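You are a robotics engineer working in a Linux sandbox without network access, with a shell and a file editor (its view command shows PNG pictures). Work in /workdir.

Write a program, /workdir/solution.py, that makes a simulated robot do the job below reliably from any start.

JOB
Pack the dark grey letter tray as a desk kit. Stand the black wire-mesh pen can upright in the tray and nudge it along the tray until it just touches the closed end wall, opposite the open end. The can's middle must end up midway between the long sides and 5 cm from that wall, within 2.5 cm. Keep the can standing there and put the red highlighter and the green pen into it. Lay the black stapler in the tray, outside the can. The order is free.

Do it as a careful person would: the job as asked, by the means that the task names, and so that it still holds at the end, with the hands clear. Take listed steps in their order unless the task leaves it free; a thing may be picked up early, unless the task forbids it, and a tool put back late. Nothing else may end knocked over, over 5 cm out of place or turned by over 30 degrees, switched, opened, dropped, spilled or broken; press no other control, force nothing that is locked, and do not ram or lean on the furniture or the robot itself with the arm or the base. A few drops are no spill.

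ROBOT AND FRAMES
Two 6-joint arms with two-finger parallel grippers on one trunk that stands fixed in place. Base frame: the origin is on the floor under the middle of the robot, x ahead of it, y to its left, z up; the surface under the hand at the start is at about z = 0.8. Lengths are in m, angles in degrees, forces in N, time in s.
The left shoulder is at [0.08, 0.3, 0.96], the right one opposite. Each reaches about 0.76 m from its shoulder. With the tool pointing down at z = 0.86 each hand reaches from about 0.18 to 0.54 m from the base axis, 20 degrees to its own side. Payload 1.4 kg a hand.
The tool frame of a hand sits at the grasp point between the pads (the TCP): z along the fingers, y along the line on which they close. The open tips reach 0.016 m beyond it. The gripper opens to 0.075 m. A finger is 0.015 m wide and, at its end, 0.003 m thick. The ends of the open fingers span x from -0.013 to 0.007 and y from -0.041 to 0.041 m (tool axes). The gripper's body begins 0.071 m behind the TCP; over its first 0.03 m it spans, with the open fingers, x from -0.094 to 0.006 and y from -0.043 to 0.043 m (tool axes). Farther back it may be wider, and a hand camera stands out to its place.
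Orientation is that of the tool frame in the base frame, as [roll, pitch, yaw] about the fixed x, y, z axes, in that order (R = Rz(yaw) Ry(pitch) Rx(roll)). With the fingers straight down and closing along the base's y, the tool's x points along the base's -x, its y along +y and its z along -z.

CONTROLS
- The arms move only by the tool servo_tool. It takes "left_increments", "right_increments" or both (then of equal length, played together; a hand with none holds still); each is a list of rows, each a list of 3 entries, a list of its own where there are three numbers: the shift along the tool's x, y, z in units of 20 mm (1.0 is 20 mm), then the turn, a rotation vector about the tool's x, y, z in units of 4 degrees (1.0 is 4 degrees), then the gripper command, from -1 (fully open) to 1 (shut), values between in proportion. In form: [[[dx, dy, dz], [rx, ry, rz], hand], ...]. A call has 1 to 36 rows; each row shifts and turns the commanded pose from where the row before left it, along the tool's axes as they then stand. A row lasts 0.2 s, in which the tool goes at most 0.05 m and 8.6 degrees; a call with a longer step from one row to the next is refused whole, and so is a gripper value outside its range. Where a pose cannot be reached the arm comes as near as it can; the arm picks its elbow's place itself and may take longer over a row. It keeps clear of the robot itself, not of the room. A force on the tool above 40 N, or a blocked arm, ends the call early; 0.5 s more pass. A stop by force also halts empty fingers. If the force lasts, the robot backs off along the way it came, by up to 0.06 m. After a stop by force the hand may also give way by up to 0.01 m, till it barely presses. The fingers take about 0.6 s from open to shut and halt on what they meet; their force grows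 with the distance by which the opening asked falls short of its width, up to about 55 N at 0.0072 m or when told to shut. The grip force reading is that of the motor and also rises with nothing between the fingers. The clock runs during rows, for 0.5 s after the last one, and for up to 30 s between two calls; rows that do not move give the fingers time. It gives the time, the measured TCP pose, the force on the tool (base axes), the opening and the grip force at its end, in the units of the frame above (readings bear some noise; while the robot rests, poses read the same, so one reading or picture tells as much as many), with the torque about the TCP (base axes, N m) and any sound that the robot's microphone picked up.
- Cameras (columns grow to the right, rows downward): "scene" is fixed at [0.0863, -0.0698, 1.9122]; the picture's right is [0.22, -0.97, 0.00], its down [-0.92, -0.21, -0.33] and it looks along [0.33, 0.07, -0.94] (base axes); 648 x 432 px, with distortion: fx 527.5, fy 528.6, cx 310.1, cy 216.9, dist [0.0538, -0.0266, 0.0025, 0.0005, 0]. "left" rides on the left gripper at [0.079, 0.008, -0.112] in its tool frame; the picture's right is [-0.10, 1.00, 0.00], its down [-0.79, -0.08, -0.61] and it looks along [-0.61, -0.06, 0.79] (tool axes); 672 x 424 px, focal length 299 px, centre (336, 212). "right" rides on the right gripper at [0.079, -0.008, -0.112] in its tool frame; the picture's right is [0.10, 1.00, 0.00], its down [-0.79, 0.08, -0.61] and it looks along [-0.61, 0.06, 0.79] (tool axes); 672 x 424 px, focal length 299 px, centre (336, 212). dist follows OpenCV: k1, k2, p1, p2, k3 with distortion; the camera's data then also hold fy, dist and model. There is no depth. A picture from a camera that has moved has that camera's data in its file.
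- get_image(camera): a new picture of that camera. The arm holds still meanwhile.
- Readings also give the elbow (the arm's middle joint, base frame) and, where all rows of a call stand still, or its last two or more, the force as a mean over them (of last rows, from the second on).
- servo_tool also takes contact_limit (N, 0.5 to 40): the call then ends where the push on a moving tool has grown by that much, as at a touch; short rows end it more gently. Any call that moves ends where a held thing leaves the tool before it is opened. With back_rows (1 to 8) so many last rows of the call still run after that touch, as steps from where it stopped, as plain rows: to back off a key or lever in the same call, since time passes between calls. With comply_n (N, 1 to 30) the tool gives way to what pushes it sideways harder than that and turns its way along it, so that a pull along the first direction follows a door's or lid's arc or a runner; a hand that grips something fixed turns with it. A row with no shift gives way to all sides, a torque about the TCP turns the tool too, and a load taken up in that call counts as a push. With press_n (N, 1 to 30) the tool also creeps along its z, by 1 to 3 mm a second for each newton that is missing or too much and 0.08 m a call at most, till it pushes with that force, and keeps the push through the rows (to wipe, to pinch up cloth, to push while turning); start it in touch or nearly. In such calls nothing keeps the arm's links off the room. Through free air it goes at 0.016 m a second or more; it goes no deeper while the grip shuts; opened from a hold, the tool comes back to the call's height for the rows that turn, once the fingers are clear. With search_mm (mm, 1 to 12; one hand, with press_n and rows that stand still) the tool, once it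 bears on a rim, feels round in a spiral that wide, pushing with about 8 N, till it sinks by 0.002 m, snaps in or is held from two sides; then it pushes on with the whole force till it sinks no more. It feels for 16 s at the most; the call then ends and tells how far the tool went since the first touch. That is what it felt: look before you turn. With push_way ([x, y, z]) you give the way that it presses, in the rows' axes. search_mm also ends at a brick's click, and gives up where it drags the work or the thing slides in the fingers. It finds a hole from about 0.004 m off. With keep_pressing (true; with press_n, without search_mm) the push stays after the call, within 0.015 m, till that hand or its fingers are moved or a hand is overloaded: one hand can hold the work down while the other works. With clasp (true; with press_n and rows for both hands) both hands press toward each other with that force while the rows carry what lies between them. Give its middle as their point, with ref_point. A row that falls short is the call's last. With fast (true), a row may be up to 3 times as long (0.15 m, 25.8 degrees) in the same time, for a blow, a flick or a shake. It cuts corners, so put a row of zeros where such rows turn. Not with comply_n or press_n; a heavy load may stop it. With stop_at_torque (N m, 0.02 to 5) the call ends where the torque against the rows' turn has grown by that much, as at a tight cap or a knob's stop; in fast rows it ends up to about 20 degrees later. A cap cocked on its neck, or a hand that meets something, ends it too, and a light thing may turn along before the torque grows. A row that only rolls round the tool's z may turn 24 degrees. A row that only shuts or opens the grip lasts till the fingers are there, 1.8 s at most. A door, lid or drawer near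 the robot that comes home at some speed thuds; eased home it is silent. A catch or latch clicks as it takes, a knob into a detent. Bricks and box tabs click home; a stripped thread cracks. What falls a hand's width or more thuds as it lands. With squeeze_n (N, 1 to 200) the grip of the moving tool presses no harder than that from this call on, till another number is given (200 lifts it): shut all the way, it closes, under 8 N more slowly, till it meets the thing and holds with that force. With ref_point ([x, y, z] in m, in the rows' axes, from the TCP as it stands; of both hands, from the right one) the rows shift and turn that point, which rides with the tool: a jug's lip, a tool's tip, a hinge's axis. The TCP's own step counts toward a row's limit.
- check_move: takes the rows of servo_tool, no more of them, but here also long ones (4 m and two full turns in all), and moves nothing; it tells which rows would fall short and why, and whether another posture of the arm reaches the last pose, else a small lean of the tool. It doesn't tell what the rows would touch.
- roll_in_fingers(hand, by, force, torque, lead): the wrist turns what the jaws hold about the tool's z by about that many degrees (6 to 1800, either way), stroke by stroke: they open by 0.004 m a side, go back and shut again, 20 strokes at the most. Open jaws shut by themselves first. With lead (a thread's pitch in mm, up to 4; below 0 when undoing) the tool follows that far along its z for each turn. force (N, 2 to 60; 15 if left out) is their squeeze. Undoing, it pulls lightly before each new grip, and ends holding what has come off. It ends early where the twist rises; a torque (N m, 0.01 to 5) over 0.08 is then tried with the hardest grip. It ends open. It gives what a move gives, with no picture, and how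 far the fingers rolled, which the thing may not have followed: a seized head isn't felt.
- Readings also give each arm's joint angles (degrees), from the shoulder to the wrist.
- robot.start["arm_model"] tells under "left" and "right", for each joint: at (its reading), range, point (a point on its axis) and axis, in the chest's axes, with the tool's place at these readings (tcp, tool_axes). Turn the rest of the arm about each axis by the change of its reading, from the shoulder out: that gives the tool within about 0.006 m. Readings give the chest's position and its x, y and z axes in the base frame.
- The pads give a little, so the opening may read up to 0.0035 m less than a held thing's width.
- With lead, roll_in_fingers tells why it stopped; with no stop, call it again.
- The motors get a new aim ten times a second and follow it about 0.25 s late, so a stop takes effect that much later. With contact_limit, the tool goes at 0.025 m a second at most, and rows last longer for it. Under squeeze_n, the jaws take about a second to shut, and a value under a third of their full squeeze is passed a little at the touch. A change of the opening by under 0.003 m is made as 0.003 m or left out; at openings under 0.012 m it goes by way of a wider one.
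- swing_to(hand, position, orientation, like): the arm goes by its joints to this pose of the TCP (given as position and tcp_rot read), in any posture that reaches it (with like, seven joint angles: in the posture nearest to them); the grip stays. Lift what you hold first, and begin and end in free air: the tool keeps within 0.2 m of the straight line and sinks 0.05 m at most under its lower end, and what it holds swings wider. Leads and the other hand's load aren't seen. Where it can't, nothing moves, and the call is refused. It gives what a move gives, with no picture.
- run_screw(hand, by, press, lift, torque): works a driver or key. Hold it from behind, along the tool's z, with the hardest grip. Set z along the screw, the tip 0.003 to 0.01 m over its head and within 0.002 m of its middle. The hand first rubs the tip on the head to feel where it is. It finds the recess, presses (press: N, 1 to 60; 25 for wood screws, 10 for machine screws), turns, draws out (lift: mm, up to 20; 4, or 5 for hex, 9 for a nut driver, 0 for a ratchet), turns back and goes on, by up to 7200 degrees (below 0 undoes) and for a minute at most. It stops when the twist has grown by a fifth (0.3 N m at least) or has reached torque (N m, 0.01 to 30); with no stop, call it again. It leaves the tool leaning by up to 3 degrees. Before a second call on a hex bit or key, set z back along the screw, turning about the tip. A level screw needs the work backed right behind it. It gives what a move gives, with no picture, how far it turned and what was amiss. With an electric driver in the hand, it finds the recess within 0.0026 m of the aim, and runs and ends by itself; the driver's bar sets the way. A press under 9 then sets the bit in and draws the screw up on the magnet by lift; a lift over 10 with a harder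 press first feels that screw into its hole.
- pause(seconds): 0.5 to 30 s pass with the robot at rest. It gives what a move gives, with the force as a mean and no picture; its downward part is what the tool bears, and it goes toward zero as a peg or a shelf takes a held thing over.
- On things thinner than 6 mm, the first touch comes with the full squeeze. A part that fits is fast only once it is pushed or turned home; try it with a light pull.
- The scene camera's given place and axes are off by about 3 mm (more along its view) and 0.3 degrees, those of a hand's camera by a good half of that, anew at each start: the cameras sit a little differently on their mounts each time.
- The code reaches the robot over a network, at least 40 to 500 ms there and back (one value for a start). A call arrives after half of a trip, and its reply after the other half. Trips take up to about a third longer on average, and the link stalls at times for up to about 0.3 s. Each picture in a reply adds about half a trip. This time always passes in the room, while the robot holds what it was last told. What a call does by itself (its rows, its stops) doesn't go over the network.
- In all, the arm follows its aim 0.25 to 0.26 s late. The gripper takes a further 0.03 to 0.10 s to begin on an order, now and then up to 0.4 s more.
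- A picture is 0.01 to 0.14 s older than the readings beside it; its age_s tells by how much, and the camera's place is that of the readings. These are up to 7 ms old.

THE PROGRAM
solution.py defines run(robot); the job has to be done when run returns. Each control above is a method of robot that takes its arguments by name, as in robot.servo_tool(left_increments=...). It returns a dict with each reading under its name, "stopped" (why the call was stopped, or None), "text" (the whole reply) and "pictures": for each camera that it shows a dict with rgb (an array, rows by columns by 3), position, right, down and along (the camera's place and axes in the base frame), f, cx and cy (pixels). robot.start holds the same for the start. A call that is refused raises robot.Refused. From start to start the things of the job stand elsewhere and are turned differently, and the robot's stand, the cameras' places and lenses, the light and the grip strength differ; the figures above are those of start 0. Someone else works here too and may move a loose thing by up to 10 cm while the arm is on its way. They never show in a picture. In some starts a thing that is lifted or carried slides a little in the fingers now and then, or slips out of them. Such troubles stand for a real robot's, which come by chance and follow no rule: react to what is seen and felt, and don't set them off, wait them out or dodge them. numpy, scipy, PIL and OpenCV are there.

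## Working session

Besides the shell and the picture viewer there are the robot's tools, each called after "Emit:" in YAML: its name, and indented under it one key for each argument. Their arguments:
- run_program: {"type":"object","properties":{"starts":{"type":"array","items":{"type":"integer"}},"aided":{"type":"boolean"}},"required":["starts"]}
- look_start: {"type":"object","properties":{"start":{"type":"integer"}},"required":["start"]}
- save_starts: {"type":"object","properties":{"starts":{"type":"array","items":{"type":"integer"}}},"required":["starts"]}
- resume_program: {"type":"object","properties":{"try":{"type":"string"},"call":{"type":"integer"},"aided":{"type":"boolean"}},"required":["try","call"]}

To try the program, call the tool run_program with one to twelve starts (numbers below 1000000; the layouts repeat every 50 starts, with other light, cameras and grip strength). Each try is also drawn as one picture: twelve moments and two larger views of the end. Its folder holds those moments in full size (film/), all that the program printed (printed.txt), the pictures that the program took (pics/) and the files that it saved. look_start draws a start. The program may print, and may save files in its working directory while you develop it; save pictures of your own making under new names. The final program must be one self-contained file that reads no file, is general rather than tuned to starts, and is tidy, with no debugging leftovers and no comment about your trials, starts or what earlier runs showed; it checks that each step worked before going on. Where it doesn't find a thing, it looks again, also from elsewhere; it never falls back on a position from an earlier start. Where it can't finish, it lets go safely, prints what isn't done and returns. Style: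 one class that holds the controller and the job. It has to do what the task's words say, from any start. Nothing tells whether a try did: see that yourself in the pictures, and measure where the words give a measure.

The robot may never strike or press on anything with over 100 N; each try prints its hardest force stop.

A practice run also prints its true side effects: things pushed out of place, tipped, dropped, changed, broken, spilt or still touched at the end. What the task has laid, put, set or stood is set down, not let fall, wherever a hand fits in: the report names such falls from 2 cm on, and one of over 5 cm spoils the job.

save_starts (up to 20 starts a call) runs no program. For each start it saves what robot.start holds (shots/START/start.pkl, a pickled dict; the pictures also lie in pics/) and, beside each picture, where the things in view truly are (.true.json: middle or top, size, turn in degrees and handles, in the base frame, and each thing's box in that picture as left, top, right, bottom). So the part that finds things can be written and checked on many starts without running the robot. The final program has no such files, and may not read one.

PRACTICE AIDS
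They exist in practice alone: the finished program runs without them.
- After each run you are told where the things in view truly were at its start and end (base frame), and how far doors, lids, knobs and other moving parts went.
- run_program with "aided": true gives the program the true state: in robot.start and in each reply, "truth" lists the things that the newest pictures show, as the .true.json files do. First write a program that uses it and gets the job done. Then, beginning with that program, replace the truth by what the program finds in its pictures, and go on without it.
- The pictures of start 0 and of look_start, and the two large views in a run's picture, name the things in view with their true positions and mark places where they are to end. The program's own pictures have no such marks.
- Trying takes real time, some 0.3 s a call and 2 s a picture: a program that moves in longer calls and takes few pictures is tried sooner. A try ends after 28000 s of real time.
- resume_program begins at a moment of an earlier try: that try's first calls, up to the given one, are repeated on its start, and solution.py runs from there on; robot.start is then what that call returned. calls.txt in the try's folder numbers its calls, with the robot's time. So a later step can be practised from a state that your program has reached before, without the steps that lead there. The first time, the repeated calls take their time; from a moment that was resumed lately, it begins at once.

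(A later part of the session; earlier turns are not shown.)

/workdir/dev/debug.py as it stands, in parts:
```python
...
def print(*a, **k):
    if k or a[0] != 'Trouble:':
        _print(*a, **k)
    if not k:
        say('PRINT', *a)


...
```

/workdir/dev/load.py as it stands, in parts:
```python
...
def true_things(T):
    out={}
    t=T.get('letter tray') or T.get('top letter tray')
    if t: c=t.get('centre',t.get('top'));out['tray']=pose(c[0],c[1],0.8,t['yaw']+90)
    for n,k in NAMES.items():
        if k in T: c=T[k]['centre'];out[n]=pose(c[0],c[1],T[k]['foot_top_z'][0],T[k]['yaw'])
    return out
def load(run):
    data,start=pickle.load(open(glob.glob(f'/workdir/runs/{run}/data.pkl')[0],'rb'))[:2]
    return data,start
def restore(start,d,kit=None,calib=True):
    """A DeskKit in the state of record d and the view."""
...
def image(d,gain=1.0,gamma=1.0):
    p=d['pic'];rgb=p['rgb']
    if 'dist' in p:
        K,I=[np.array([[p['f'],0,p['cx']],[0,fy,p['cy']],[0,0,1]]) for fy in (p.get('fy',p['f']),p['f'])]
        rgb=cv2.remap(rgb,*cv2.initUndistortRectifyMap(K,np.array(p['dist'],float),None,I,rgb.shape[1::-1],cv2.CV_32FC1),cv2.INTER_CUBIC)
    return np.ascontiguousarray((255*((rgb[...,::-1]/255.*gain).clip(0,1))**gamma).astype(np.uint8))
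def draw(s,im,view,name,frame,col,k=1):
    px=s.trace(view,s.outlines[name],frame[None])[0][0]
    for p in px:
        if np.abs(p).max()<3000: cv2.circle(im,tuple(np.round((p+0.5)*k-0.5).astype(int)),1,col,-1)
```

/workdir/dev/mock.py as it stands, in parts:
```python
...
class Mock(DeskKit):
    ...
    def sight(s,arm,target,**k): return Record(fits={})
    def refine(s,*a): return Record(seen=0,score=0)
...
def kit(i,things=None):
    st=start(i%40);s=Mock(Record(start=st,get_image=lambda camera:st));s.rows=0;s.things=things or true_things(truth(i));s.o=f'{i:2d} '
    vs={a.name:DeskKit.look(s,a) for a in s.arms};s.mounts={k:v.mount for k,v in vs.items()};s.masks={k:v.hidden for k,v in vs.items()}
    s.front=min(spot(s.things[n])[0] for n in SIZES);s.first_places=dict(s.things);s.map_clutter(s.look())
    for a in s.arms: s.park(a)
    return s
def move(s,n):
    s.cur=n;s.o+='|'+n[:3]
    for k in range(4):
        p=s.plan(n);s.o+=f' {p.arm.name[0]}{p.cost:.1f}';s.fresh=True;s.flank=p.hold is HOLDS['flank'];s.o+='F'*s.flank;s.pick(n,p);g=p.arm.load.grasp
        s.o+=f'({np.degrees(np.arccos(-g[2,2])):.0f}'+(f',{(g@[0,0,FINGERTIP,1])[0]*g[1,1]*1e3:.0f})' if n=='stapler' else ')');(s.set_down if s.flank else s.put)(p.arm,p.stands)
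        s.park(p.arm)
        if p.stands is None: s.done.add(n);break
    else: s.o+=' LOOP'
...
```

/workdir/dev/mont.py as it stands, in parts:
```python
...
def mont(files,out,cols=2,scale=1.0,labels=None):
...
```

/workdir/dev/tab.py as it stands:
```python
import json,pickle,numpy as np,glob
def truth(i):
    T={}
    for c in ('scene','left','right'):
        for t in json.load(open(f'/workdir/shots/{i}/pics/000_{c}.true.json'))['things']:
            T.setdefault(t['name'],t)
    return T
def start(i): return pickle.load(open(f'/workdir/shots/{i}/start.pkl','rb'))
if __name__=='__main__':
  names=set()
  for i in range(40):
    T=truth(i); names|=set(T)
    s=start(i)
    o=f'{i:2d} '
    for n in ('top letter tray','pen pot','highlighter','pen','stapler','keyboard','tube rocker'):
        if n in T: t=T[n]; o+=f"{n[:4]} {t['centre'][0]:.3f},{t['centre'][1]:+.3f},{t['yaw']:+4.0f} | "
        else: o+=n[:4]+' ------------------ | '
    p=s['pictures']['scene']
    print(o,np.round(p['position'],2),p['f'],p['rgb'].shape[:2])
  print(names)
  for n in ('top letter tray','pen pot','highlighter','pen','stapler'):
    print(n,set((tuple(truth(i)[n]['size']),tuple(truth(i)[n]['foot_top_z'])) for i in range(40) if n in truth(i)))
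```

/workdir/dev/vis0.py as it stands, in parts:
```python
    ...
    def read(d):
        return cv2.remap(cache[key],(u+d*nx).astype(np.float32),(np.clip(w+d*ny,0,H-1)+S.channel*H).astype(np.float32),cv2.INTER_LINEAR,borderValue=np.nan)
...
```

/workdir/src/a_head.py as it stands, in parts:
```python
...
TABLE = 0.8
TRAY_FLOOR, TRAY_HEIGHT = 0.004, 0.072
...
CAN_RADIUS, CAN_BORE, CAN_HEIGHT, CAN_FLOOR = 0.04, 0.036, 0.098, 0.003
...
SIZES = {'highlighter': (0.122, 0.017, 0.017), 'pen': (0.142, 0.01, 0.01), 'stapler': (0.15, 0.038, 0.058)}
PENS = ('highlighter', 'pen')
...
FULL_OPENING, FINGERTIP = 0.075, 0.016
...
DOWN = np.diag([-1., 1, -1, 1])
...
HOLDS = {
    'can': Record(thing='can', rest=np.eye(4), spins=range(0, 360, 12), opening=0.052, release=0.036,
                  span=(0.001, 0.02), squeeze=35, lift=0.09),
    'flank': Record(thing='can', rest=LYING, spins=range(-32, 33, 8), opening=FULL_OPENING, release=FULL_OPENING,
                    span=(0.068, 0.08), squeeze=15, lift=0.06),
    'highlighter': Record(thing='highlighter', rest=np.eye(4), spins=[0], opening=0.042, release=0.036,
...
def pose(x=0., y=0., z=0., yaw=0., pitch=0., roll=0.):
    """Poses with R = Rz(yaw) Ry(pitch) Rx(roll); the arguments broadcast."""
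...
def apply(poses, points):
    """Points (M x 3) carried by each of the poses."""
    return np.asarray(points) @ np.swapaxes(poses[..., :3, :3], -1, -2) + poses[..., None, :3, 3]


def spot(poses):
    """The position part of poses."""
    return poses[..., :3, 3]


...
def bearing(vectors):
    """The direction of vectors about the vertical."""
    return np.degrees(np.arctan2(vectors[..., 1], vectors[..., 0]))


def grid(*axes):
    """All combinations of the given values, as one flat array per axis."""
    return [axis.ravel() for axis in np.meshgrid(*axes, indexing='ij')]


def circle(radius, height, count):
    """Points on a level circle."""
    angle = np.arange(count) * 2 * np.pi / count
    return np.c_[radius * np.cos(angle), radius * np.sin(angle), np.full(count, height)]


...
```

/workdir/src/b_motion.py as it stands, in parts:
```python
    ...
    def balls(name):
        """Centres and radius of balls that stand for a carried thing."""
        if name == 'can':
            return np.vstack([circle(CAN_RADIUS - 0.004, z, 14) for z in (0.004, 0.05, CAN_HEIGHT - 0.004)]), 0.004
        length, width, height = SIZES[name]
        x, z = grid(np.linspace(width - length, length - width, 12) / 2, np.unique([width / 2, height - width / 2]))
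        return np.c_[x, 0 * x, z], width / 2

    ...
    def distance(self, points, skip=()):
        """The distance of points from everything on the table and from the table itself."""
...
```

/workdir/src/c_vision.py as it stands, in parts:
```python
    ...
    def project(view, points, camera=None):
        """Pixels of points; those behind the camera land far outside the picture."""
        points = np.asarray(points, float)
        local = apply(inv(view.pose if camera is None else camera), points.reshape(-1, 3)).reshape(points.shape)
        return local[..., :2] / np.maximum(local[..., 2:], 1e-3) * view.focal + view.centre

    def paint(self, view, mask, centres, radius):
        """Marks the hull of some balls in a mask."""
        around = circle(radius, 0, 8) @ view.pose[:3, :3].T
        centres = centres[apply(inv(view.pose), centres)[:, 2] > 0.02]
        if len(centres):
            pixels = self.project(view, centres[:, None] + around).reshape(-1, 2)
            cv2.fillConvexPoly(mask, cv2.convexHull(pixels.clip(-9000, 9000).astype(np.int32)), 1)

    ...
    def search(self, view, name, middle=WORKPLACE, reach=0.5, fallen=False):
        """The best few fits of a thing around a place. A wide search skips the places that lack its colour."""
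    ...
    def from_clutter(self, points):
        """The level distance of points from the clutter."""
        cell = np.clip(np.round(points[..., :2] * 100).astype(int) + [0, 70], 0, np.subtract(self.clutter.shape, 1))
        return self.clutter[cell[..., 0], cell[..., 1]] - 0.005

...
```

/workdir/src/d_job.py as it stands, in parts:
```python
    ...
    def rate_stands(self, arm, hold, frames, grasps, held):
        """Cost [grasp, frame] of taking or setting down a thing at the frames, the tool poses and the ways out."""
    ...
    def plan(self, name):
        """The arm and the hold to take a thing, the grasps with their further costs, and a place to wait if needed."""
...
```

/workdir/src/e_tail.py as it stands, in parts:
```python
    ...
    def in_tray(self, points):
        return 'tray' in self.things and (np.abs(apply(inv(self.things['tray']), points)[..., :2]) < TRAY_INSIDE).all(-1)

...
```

```bash
cd /workdir/dev && cat > f4.py <<'E'
from mock import *
S={**pickle.load(open('statea.pkl','rb')),**pickle.load(open('stateb.pkl','rb'))}
def dropped(s,name,rng,intray):
    a=spot(s.first_places[name]);b=spot(s.things['can'])
    for k in range(2000):
        p=a+(b-a)*rng.uniform(0,1)+np.r_[rng.normal(0,0.05,2),0];yaw=rng.uniform(0,360)
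        t=s.in_tray(p[None])[0]
        if t!=intray: continue
        f=pose(p[0],p[1],TABLE+TRAY_FLOOR*t,yaw)
        c,r=s.balls(name);pts=apply(f,c)
        gap=(s.distance(pts,(name,'table','floor','gear'))-r).min()
        if gap>0 and s.in_tray(pts).all()==t and s.in_tray(pts).any()==t and s.from_clutter(p)>0.02 and p[0]>s.front-0.02: return f,p,yaw,gap
def cases(seed,n,intray):
    rng=np.random.default_rng(seed)
    for i in rng.permutation(40)[:n]:
        s=kit(i);things,done=S[i]
        for k in range(4):
            s.things=dict(things);s.done=set(done);name=PENS[k%2]
            r=dropped(s,name,rng,intray)
            if r:
                s.things[name]=r[0];yield i,k,s,name,r
if __name__=='__main__':
    o='';bad=tot=0
    for i,k,s,name,(f,p,yaw,gap) in cases(int(sys.argv[1]),int(sys.argv[2]),sys.argv[3]=='T'):
        try: pl=s.plan(name);r='%s%.1f%s'%(pl.arm.name[0],pl.cost,'' if pl.stands is None else 's')
        except RuntimeError: r='FAIL';bad+=1
        tot+=1
        if k==0: o+='\n%2d'%i
        o+=' | %s %.0f,%.0f g%.0f %s'%(name[0],*p[:2]*1e3,gap*1e3,r)
    print(o,'\nfail',bad,'of',tot)
E
export OMP_NUM_THREADS=1 OPENBLAS_NUM_THREADS=1
time (python3 f4.py 1 20 T > f4a.txt & python3 f4.py 2 20 O > f4b.txt; wait); cat f4a.txt f4b.txt
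```

```text
 9 | h 799,45 g1 FAIL | p 808,150 g24 FAIL | h 828,54 g1 FAIL | p 848,44 g7 FAIL
23 | h 540,54 g20 l4.4s | p 474,177 g12 FAIL | h 654,107 g2 FAIL | p 634,204 g16 FAIL
17 | h 565,56 g3 FAIL | p 537,58 g7 FAIL | h 523,24 g2 FAIL | p 546,50 g1 FAIL
28 | h 445,20 g3 FAIL | p 422,-52 g2 FAIL | h 417,-104 g3 FAIL | p 419,-87 g2 FAIL
 0 | h 553,51 g10 l7.7s | p 599,231 g10 FAIL | h 558,258 g7 l12.5s | p 595,207 g0 l5.7s
 7 | h 623,81 g11 FAIL | p 646,171 g26 l14.1s | h 596,67 g1 FAIL | p 681,120 g12 FAIL
 6 | h 749,-26 g2 FAIL | p 664,74 g1 FAIL | h 657,76 g1 FAIL | p 738,146 g5 FAIL
22 | h 736,115 g22 FAIL | p 615,103 g23 FAIL | h 635,165 g22 FAIL | p 728,98 g8 FAIL
15 | h 615,66 g12 FAIL | p 619,135 g3 FAIL | h 702,103 g4 FAIL | p 605,93 g22 FAIL
16 | h 614,-68 g3 FAIL | p 585,8 g5 FAIL | h 560,-56 g5 FAIL | p 626,30 g14 FAIL
 3 | h 748,214 g13 FAIL | p 620,175 g36 l4.3s | h 704,217 g10 FAIL | p 669,184 g33 l4.0s
29 | h 596,-5 g3 FAIL | p 612,-16 g15 FAIL | h 594,15 g4 FAIL | p 596,8 g9 FAIL
20 | h 588,231 g22 l10.9s | p 640,162 g0 l3.2 | h 603,258 g37 l4.6 | p 464,199 g20 FAIL
19 | h 586,-33 g0 l6.6s | p 441,89 g3 r5.4 | h 578,42 g24 l6.8s | p 429,113 g0 FAIL
27 | h 562,283 g7 FAIL | p 527,431 g1 FAIL | h 631,287 g1 FAIL | p 557,277 g9 FAIL
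39 | h 704,383 g4 FAIL | p 643,392 g4 FAIL | h 580,358 g18 FAIL | p 565,392 g12 FAIL
 1 | h 612,2 g12 FAIL | p 597,-31 g13 FAIL | h 569,-35 g4 FAIL | p 652,7 g2 FAIL
11 | h 717,109 g11 FAIL | p 605,44 g6 l8.7s | h 672,65 g6 FAIL | p 719,138 g8 FAIL
36 | h 689,208 g23 l15.9s | p 697,223 g15 FAIL | h 697,265 g7 FAIL | p 692,302 g34 FAIL
26 | h 600,-99 g17 FAIL | p 710,-64 g24 FAIL | h 622,-76 g32 r6.6s | p 596,-113 g2 FAIL 
fail 64 of 80

22 | h 539,-69 g17 r3.3s | p 496,99 g24 l2.1s | h 428,-11 g38 l2.1 | p 470,47 g38 l0.4
32 | h 407,0 g29 l1.5 | p 434,188 g61 l1.6 | h 443,3 g14 l1.9 | p 507,132 g33 l2.2s
23 | h 407,-94 g91 r3.1s | p 299,74 g90 l0.6 | h 296,-127 g114 l1.7 | p 359,105 g35 l0.7
 7 | h 476,-56 g89 r1.7 | p 424,147 g54 l1.8 | h 510,55 g36 l3.4 | p 438,223 g28 r2.6
34 | h 357,-120 g66 r1.5 | p 401,-45 g20 r0.2 | h 418,-183 g108 r1.5 | p 254,-55 g61 r0.1
12 | h 594,-198 g68 r4.1s | p 471,-110 g34 r3.4 | h 366,-317 g167 r2.2 | p 304,-122 g64 r0.1
33 | h 606,111 g8 l6.8s | p 471,158 g2 l4.5s | h 558,76 g21 l2.2 | p 391,160 g48 l0.8
 6 | h 567,-213 g39 r3.7s | p 454,-45 g118 r2.8 | h 585,-50 g8 r3.6s | p 488,15 g49 l2.0s
 3 | h 401,-184 g100 r4.7s | p 434,38 g51 l0.6 | h 693,-1 g74 FAIL | p 374,21 g91 l0.6
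37 | h 388,-7 g87 l1.9 | p 439,184 g11 l1.1 | h 431,-16 g136 l1.9 | p 391,154 g65 r0.9
24 | h 375,-162 g92 r1.9 | p 328,-4 g8 l0.1 | h 387,-209 g123 r1.7 | p 341,26 g17 l1.6
28 | h 341,-242 g72 r3.0s | p 300,40 g41 r0.6 | h 409,-192 g15 r1.8 | p 265,8 g16 r2.4s
27 | h 602,64 g71 l4.8s | p 448,461 g34 l1.1 | h 601,144 g29 l7.2s | p 477,386 g8 l3.8
10 | h 413,-265 g86 r1.5 | p 374,-130 g30 r0.2 | h 415,-144 g37 r1.7 | p 388,38 g57 l0.9
26 | h 355,-201 g73 r1.5 | p 408,-197 g58 r0.2 | h 550,-193 g8 r1.7 | p 496,-178 g16 r0.4
14 | h 431,150 g33 l4.1s | p 366,170 g51 l1.9s | h 476,-15 g58 r3.7s | p 352,56 g41 l0.4
16 | h 347,-230 g13 r2.1 | p 328,-96 g76 r0.3 | h 550,-157 g1 r3.6s | p 467,-105 g22 r0.5
15 | h 563,-205 g69 r3.3s | p 468,-75 g99 r1.4 | h 520,2 g3 l2.0 | p 472,-9 g49 r1.8s
38 | h 457,-54 g48 r1.7 | p 396,73 g63 r0.3 | h 455,-108 g57 r2.9s | p 379,202 g78 l0.1
25 | h 511,0 g73 r3.9s | p 496,158 g5 l2.5s | h 508,46 g27 l2.0 | p 483,388 g11 l0.8 
fail 1 of 80
real	4m33.702s
user	6m33.602s
sys	0m3.911s
```

```bash
cd /workdir && python3 - <<'E'
import glob,re,os
rows=[]
n=0
for d in sorted(glob.glob('runs/*_start*')):
    f=d+'/log.txt'
    if not os.path.exists(f): continue
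    L=open(f).read().split('\n')
    n+=1;cur=None
    for i,l in enumerate(L):
        if l.startswith('PLAN'): cur=l.split()[1]
        if 'STOP #' in l and 'left the tool' in (l+L[i+1]+L[min(i+2,len(L)-1)]):
            m=re.search(r'row (\d+)',l+L[i+1]);
            rows.append((d[5:],cur,l.split()[2][:28],m and m.group(1)))
print(n)
last=None
for r in rows:
    if r[0]!=last: print('\n'+r[0],end=': ');last=r[0]
    print(r[1][:3] if r[1] else None,r[2].replace('withdraw','wd').replace('approach','ap').replace('travel','tr'),r[3],end=' ; ')
E
ls runs | cut -c1-3 | uniq -c | tr '\n' ' '
```

```text
76

010_start17: pen wd<pick 7 ; 
010_start4: sta wd<pick 8 ; sta tr<show<ap<put 5 ; pen wd<pick 7 ; 
010_start9: can wd<pick 7 ; can wd<pick 9 ; 
011_start25: hig wd<pick 6 ; 
011_start32: hig tr<show<ap<put 11 ; pen wd<pick 6 ; 
011_start4: can wd<pick 9 ; can wd<pick 8 ; 
011_start9: sta tr<show<ap<put 6 ; sta tr<show<ap<put 12 ; 
012_start13: hig wd<pick 6 ; 
012_start32: pen wd<pick 7 ; 
013_start10: can wd<pick 7 ; 
013_start11: sta wd<pick 7 ; pen wd<pick 7 ; pen tr<show<ap<put 4 ; 
013_start12: sta wd<pick 8 ; pen tr<show<ap<put 11 ; 
013_start7: sta wd<pick 7 ; 
014_start0: can wd<pick 7 ; can wd<pick 7 ; 
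014_start11: pen wd<pick 6 ; 
014_start17: can wd<pick 9 ; 
014_start8: can tr<show<ap<put 6 ; 
015_start8: can tr<ap<put 4 ; hig wd<pick 6 ; hig tr<show<ap<put 7 ; 
016_start8: can tr<show<ap<put 7 ; can wd<pick 1 ; 
017_start8: sta wd<pick 7 ; hig tr<show<ap<put 28 ; hig wd<pick 5 ; pen wd<pick 7 ; 
018_start19: hig wd<pick 7 ; pen tr<ap<put 14 ; 
018_start5: sta wd<pick 7 ; sta wd<pick 6 ; sta wd<pick 6 ; sta wd<pick 7 ; 
018_start56: can wd<pick 7 ;       1 003       1 004       1 005       3 006       4 007       4 008       4 009       8 010       7 011      10 012      12 013      12 014       1 015       1 016       1 017      12 018 
```

```bash
cd /workdir/dev && cat > f5.py <<'E'
from f4 import *
def G(name,alongs,leans,asides):
    tip = DOWN @ pose(z=-FINGERTIP);length,width,_=SIZES[name]
    heading, along, lean, aside = grid([0, 180], alongs, leans, asides)
    sine = np.abs(np.sin(np.radians([aside, lean])))
    depth = width / 2 - (width / 2 + 0.003) * sine[0] - 0.005 * sine[1]
    return pose(z=width / 2, yaw=heading, roll=aside) @ pose(along, 0, -depth, pitch=-lean) @ tip
def best(s,name,g,op):
    h=Record(**{**vars(HOLDS[name]),'opening':op})
    return min(s.rate_stands(a,h,s.things[name][None],g,False)[0].min() for a in s.arms)
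R=[]
for i,k,s,name,(f,p,yaw,gap) in cases(int(sys.argv[1]),int(sys.argv[2]),True):
    w=SIZES[name][1];end=SIZES[name][0]/2-0.02
    A0=[end,0];A1=np.linspace(-end,end,7);L0=[-24,-16,-8,0,12,24,36,46];L1=L0+[54,62];S0=[-14,-7,0,7,14];S1=S0+[-21,21,-28,28];S2=S1+[-35,35]
    o=HOLDS[name].opening
    r=[best(s,name,G(name,*a),op) for a,op in(((A0,L0,S0),o),((A1,L0,S0),o),((A1,L0,S0),w+0.014),((A1,L1,S0),w+0.014),((A1,L1,S1),w+0.014),((A1,L1,S2),w+0.014))]
    del s.things['stapler']
    r+=[best(s,name,G(name,*a),op) for a,op in(((A0,L0,S0),o),((A1,L1,S0),w+0.014),((A1,L1,S1),w+0.014),((A1,L1,S2),w+0.014))]
    R.append(r)
R=np.array(R);print(len(R));print((R<11).mean(0),(R<5).mean(0),np.isfinite(R).mean(0),sep='\n')
E
export OMP_NUM_THREADS=1 OPENBLAS_NUM_THREADS=1
time (python3 f5.py 1 20 > f4a.txt & python3 f5.py 2 20 > f4b.txt; wait); cat f4a.txt f4b.txt
```

```text
80
[0.212 0.312 0.362 0.362 0.45  0.5   0.35  0.463 0.625 0.637]
[0.138 0.25  0.3   0.3   0.412 0.438 0.325 0.45  0.588 0.613]
[0.825 0.887 0.887 0.938 0.975 0.975 0.825 0.938 0.975 0.975]
80
[0.275 0.463 0.5   0.5   0.575 0.588 0.438 0.65  0.738 0.762]
[0.2   0.325 0.4   0.4   0.512 0.525 0.35  0.588 0.725 0.738]
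[0.825 0.875 0.875 0.912 0.963 0.975 0.825 0.912 0.963 0.975]
real	0m42.998s
user	1m22.790s
sys	0m1.465s
```

```bash
cd /workdir && grep -n "STOP\|^SURVEY" runs/018_start19/log.txt | tail -11 | cut -c1-260 | head -5; cat dev/s1.py; python3 - <<'E'
import sys;sys.path.insert(0,'dev')
from load import *
data,start=load('018_start19')
d=[x for x in data if x['cam']=='scene'][-1]
s,arm,v=restore(start,d)
im=image(d,1.0,0.7);k=4
p=s.project(v,spot(d['things']['tray'])).astype(int)
big=cv2.resize(im,None,fx=k,fy=k,interpolation=cv2.INTER_CUBIC)
cv2.imwrite('v/m.png',big[max(0,(p[1]-110)*k):(p[1]+110)*k,(p[0]-130)*k:(p[0]+130)*k])
E
```

```text
174:SURVEY #171 tra 0.75/1.0[2 1]+0 | can^ 0.52/0.9[3 -1] | sta^ 0.67/1.0[2 -6]-2 | hig 0.64/1.0[1 2]+1 | pen 0.65/1.0[2 3]-0 ['can', 'nudge', 'stapler'] can in tray [123 3 4] true [124 4 4]
211:SURVEY #205 tra 0.76/1.0[2 1]+0 | can^ 0.60/0.9[4 2] | sta^ 0.72/1.0[4 -1]+0 | hig - | hig^ in can | pen 0.66/1.0[2 3]-0 ['can', 'highlighter', 'nudge', 'stapler'] can in tray [124 3 4] true [124 4 4]
230:  STOP #224 travel<approach<put time: 567.3 | left_position: [0.2081, 0.5129, 1.0382] | left_tcp_rot: [178.3, 25.9, -127.1] | left_contact_force: [0.5, 0.4, 0.4] | left_torque: [-0.04, 0.0, 0.0] | left_opening: 0.058 | left_finger_force: 0.2 | left_joint a
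237:SURVEY #232 tra 0.76/1.0[2 1]+0 | can^ 0.58/0.9[3 -0] | sta^ 0.70/1.0[3 -4]+0 | hig - | hig^ in can | pen 0.54/0.6[15 -0]-168 ['can', 'highlighter', 'nudge', 'stapler'] can in tray [125 2 4] true [124 4 4]
242:SURVEY #237 tra 0.75/1.0[2 1]+0 | can^ 0.50/1.0[3 2] | sta^ 0.72/1.0[1 -2]+0 | hig - | hig^ in can | pen 0.49/0.6[17 1]-166 ['can', 'highlighter', 'nudge', 'stapler'] can in tray [125 2 4] true [124 4 4]
from load import *
ims=[];lab=[]
for run,tags in [(a.split(':')[0],a.split(':')[1].split(',')) for a in sys.argv[1:]]:
    data,start=load(run)
    for d in data:
        if d['tag'] in tags or str(d['call']) in tags:
            s,arm,v=restore(start,d);im=image(d,1,0.6)
            if d['tag']=='sight':
                s.look=lambda a:v;s.sight(arm,'tray')
            im[v.hidden>0]=(im[v.hidden>0]*0.8+[40,0,0]).astype(np.uint8)
            k=1
            if d['cam']=='scene':
                c=s.project(v,spot(s.things['tray'])[None])[0].astype(int);x0,y0=max(c[0]-112,0),max(c[1]-71,0);k=3
                im=cv2.resize(im[y0:y0+141,x0:x0+224],None,fx=3,fy=3,interpolation=cv2.INTER_CUBIC);v.centre=v.centre-[x0,y0]
            T=dict(s.resting())
            if d.get('held'): T.pop(d['held']['name'],None);T[d['held']['name']]=s.forward(arm,s.measure(arm))@inv(d['held']['grasp'])
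            for n,f in T.items(): draw(s,im,v,n,f,(0,0,255),k)
            ims.append(im);lab.append(f"{run} #{d['call']} {d['tag']}")
mont(ims[:6],'v/m.png',2,1.0,lab);print(len(ims))
```

View /workdir/v/m.png

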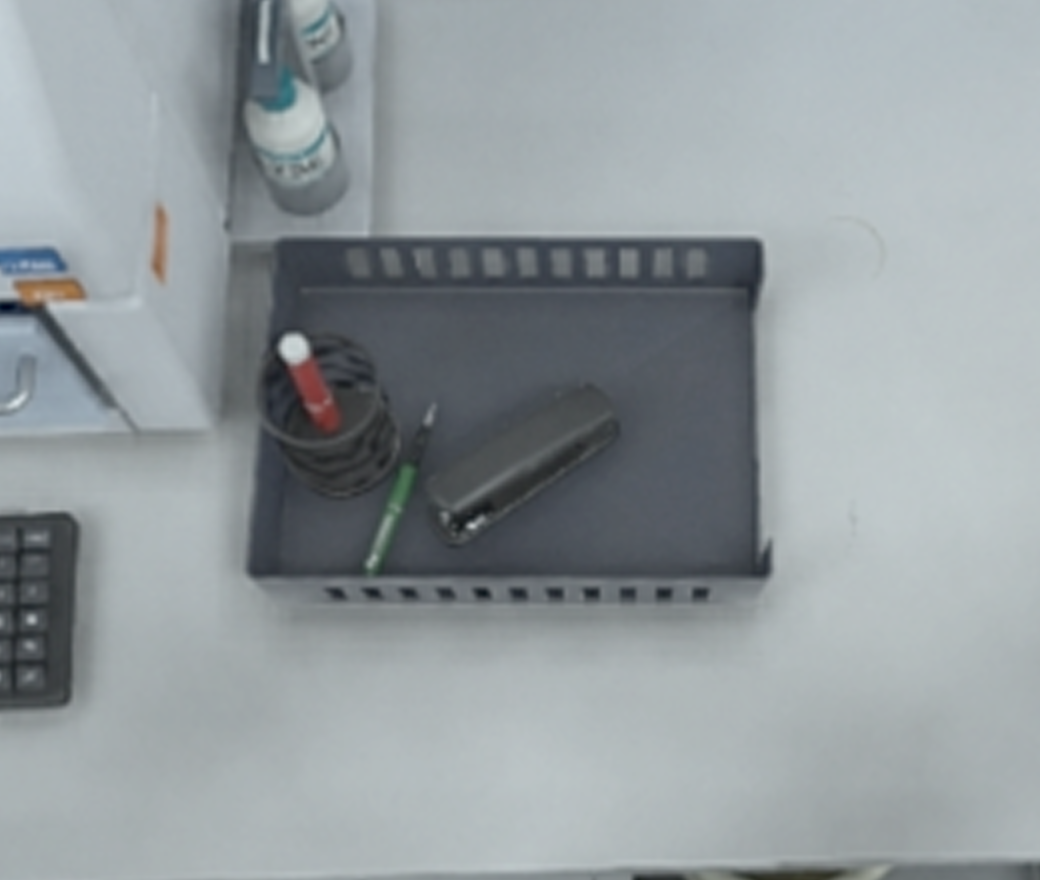

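```bash
cd /workdir/dev && cat > o1.py <<'E'
from f4 import *
for i in map(int,sys.argv[1:]):
    out=[]
    for order in (('stapler','highlighter','pen'),('highlighter','pen','stapler')):
        s=kit(i);things,done=S[i];s.things['can']=things['can'];s.done={'can','nudge'};s.o=''
        for n in order:
            try: move(s,n)
            except RuntimeError as e:
                s.o+=' FAIL'
                for a in s.arms: a.load=None;a.angles=a.rest.copy()
        import re
        out.append(' '.join(p[:3]+' '+'+'.join(re.findall(r'[lr]\d+\.\d|FAIL',p))+' '+''.join(re.findall(r'g-?\d+',p[3:])) for p in sorted(s.o.split('|')[1:])))
    print('%2d %-58s || %s'%(i,*out),flush=True)
E
export OMP_NUM_THREADS=1 OPENBLAS_NUM_THREADS=1
time (python3 o1.py $(seq 0 19) > f4a.txt & python3 o1.py $(seq 20 39) > f4b.txt; wait); cat f4a.txt f4b.txt
```

```text
 0 hig r3.5+l1.9 g11 pen l0.5 g21 sta l0.3 g29                || hig r3.5+l2.0 g11 pen l0.6 g19 sta l0.3 g28
 1 hig r1.7 g11 pen l0.6 g20 sta l1.7 g21                     || hig r1.7 g11 pen l0.6 g20 sta l3.1 g15
 2 hig r3.4+l1.6 g15 pen r1.9 g14 sta l3.6 g17                || hig r3.5+l1.8 g13 pen l1.0 g16 sta l5.6 g11
 3 hig l2.4 g12 pen l0.3 g20 sta l0.3 g36                     || hig l2.4 g13 pen l0.1 g21 sta l0.3 g24
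 4 hig r3.1+l1.6 g15 pen l0.2 g20 sta l7.5+l5.8 g9            || hig r3.1+l1.5 g15 pen l0.2 g20 sta l11.9+l8.2 g5
 5 hig l2.3 g15 pen l0.3 g19 sta l1.3 g24                     || hig l2.3 g15 pen l2.6 g16 sta l1.2 g22
 6 hig r3.3+l1.5 g14 pen r1.8 g17 sta l8.1 g4                 || hig r5.1 g6 pen r0.6 g19 sta l9.7+r7.9 g6
 7 hig l1.8 g12 pen l0.4 g20 sta l0.9 g26                     || hig l1.8 g12 pen l0.4 g20 sta l0.9 g25
 8 hig r3.1+l1.5 g14 pen r0.6 g16 sta l0.5 g37                || hig r3.1+l1.5 g13 pen r0.6 g16 sta l0.4 g40
 9 hig r3.9 g7 pen l2.1+r0.5 g19 sta l6.0 g8                  || hig r3.9 g7 pen l2.1+r0.5 g19 sta l7.3 g8
10 hig r1.6 g11 pen r0.1 g19 sta r0.4 g23                     || hig r1.6 g11 pen r0.2 g20 sta r0.5 g24
11 hig l2.6 g11 pen l1.4 g13 sta l0.5 g32                     || hig l2.4 g12 pen l1.3 g13 sta l0.5 g33
12 hig r2.3 g10 pen r0.8 g18 sta l0.5 g28                     || hig r2.3 g10 pen r0.8 g18 sta l0.5 g28
13 hig r1.8 g13 pen l0.2 g20 sta l2.3 g17                     || hig r1.8 g13 pen l0.2 g20 sta l4.2 g10
14 hig l2.0 g12 pen l0.5 g20 sta l0.4 g25                     || hig l2.0 g12 pen l0.5 g20 sta l0.5 g24
15 hig r3.3+l1.5 g12 pen r1.3 g15 sta r2.3 g19                || hig r3.3+l1.6 g12 pen r1.3 g15 sta r2.1 g20
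16 hig r2.1 g9 pen r0.3 g20 sta l0.2 g37                      || hig r2.1 g9 pen r0.4 g20 sta l0.2 g36
17 hig r1.6 g12 pen l0.8 g21 sta l1.3 g22                     || hig r1.6 g12 pen l0.8 g21 sta l1.3 g23
18 hig r3.3+l1.7 g13 pen l2.3 g14 sta l1.2 g25                || hig r3.3+l1.8 g13 pen l2.3 g14 sta l1.2 g25
19 hig r3.1+r1.4 g13 pen r3.0 g14 sta l0.2 g25                || hig r3.0+r1.4 g13 pen r1.6 g16 sta l0.2 g29
20 hig r1.9 g11 pen r0.2 g21 sta l2.2 g24                     || hig r1.9 g11 pen r0.2 g21 sta l2.1 g28
21 hig l2.2 g14 pen l0.3 g20 sta l2.5 g20                     || hig l2.2 g14 pen l0.3 g20 sta r3.0 g16
22 hig l2.9 g13 pen l0.5 g20 sta l0.9 g25                     || hig l2.9 g13 pen l0.9 g18 sta l0.9 g26
23 hig r3.1+l1.5 g13 pen l0.1 g21 sta l0.3 g37                || hig r3.1+l1.5 g15 pen l0.1 g20 sta l0.3 g33
24 hig r2.4 g10 pen l0.2 g20 sta l0.3 g24                     || hig r2.4 g10 pen l0.3 g20 sta l0.5 g23
25 hig l3.7+l1.9 g11 pen l0.3 g19 sta l4.7 g22                || hig l3.7+l2.0 g11 pen l0.3 g18 sta l5.2 g22
26 hig r1.5 g12 pen r1.5 g14 sta r0.7 g24                     || hig r1.5 g12 pen r1.5 g14 sta l0.7 g38
27 hig l2.0 g11 pen l3.8 g20 sta l0.5 g26                     || hig l2.0 g14 pen l3.8 g20 sta l0.6 g26
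28 hig r1.9 g10 pen r3.0 g21 sta r0.3 g25                     || hig r1.9 g10 pen r4.2+r0.1 g21 sta r0.3 g28
29 hig r1.4 g13 pen r0.1 g21 sta l1.2 g20                     || hig r1.4 g13 pen r0.1 g21 sta l1.4 g23
30 hig r3.0+r1.4 g13 pen l0.8 g20 sta l1.2 g22                || hig r3.0+r1.4 g13 pen l0.8 g19 sta l1.9 g21
31 hig r1.3 g14 pen r0.3 g20 sta l0.8 g23                     || hig r1.3 g14 pen r0.3 g20 sta l0.7 g24
32 hig r1.6 g13 pen l1.0 g20 sta l2.9 g16                     || hig r1.6 g13 pen l1.1 g20 sta l4.8 g9
33 hig r2.0 g12 pen l0.4 g21 sta l0.4 g27                     || hig r2.0 g12 pen l0.4 g21 sta l0.5 g32
34 hig r1.4 g15 pen r0.2 g20 sta l0.4 g26                     || hig r1.4 g15 pen r0.2 g20 sta l0.9 g24
35 hig l2.3 g14 pen r0.3 g19 sta l0.4 g36                     || hig l2.3 g14 pen r0.3 g19 sta l0.5 g36
36 hig l3.7+l2.1 g10 pen l0.5 g19 sta l0.9 g26                || hig r3.0+l1.4 g13 pen l0.3 g20 sta l0.7 g26
37 hig r1.6 g11 pen l0.3 g21 sta l0.2 g36                     || hig r1.6 g11 pen l0.3 g21 sta l0.2 g30
38 hig r1.4 g14 pen l0.4 g20 sta l0.7 g32                     || hig r1.4 g14 pen l0.4 g20 sta l1.0 g25
39 hig l1.6 g13 pen l2.2 g15 sta l0.4 g23                     || hig l1.6 g13 pen l1.9 g20 sta l0.4 g23
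real	9m25.546s
user	16m50.147s
sys	0m34.524s
```

```bash
cd /workdir && cat > dev/t19.py <<'E'
from load import *
data,start=load('018_start19')
ims=[]
for d in [x for x in data if x['call']>228][:5]:
    s,arm,v=restore(start,d)
    T=true_things(d['truth']);s.done={'can','highlighter','stapler','nudge'}
    if arm: s.look=lambda a:v;s.sight(arm,'tray',alone=True)
    view = Record(**{**vars(v), 'blurred': {}, 'hidden': v.hidden.copy()})
    s.paint(view, view.hidden, apply(s.things['can'], np.vstack([circle(CAN_RADIUS, 0, 12), circle(0.06, 0.135, 12)])), 0.004)
    print(d['cam'],d['call'],d['truth']['pen']['centre'],d['truth']['pen']['foot_top_z'])
    for vv in (view,v):
      for nm,f in (('true',T['pen']),('flip',T['pen']@pose(yaw=180))):
        r=s.refine(vv,'pen',f,0.004,3);print('  ',nm,round(r.score,2),round(r.whole,2),round(r.seen,2),((spot(r.frame)-spot(T['pen']))*1e3).round(),bearing(r.frame[:3,0]).round())
    for r in s.search(view,'pen',spot(T['pen']),0.08): print('   s',round(r.score,2),round(r.whole,2),round(r.seen,2),((spot(r.frame)-spot(T['pen']))*1e3).round(),bearing(r.frame[:3,0]).round())
    im=image(d,1,0.6);im[view.hidden>0]=(im[view.hidden>0]*0.8+[40,0,0]).astype(np.uint8)
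    if arm: draw(s,im,v,'pen',T['pen'],(0,0,255));ims.append(im)
mont(ims[:2],'/workdir/v/m.png',2,1.0,['a','b'])
E
cd dev; python3 t19.py | head -40
```

```text
left 231 [0.489, 0.163, 0.81] [0.802, 0.818]
   true 0.44 0.41 0.89 [ 7. -2. -0.] -22.0
   flip 0.34 0.31 0.83 [-2.  2.  0.] 156.0
   true 0.48 0.48 1.0 [ 7. -2. -0.] -21.0
   flip 0.28 0.28 1.0 [-2.  2.  0.] 156.0
   s 0.42 0.4 0.89 [ 6. -2.  2.] -22.0
   s 0.45 0.39 0.75 [18. -7.  2.] 153.0
   s 0.38 0.31 0.64 [-31.  17.   2.] -23.0
   s 0.33 0.3 0.78 [-29.  13.   2.] 157.0
   s 0.34 0.28 0.58 [12. -8.  2.] -149.0
scene 233 [0.489, 0.163, 0.81] [0.802, 0.818]
   true 0.47 0.42 0.83 [2. 2. 0.] -16.0
   flip 0.5 0.39 0.64 [-1.  4.  0.] 170.0
   true 0.45 0.45 1.0 [2. 2. 0.] -17.0
   flip 0.37 0.37 1.0 [-3.  3.  0.] 168.0
   s 0.47 0.42 0.83 [2. 2. 2.] -16.0
   s 0.55 0.39 0.56 [15. -0.  2.] 173.0
   s 0.31 0.27 0.58 [-2. -2.  2.] -126.0
   s 0.21 0.21 0.58 [15. -7.  2.] -74.0
   s 0.12 0.16 0.58 [2. 2. 2.] 15.0
left 236 [0.489, 0.163, 0.81] [0.802, 0.818]
   true 0.51 0.47 0.86 [1. 1. 0.] -20.0
   flip 0.34 0.31 0.81 [-3.  4. -0.] 155.0
   true 0.57 0.57 1.0 [ 2.  1. -0.] -19.0
   flip 0.3 0.3 1.0 [-10.   8.  -0.] 155.0
   s 0.5 0.46 0.86 [0. 2. 2.] -21.0
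   s 0.46 0.42 0.83 [-35.  14.   2.] 161.0
   s 0.53 0.41 0.64 [16. -4.  2.] 156.0
   s 0.38 0.33 0.72 [-32.  14.   2.] -17.0
   s 0.34 0.31 0.83 [-10.   8.   2.] 154.0
scene 238 [0.489, 0.163, 0.81] [0.802, 0.818]
   true 0.48 0.44 0.86 [2. 2. 0.] -16.0
   flip 0.4 0.37 0.83 [-1.  2. -0.] 167.0
   true 0.47 0.47 1.0 [ 2.  2. -0.] -17.0
   flip 0.37 0.37 1.0 [-1.  3.  0.] 168.0
   s 0.48 0.44 0.86 [2. 2. 2.] -16.0
   s 0.41 0.37 0.83 [3. 2. 2.] 170.0
   s 0.38 0.36 0.89 [-0. -0.  2.] -16.0
   s 0.28 0.25 0.58 [-3. -2.  2.] -125.0
   s 0.22 0.21 0.56 [12. -1.  2.] -74.0
```

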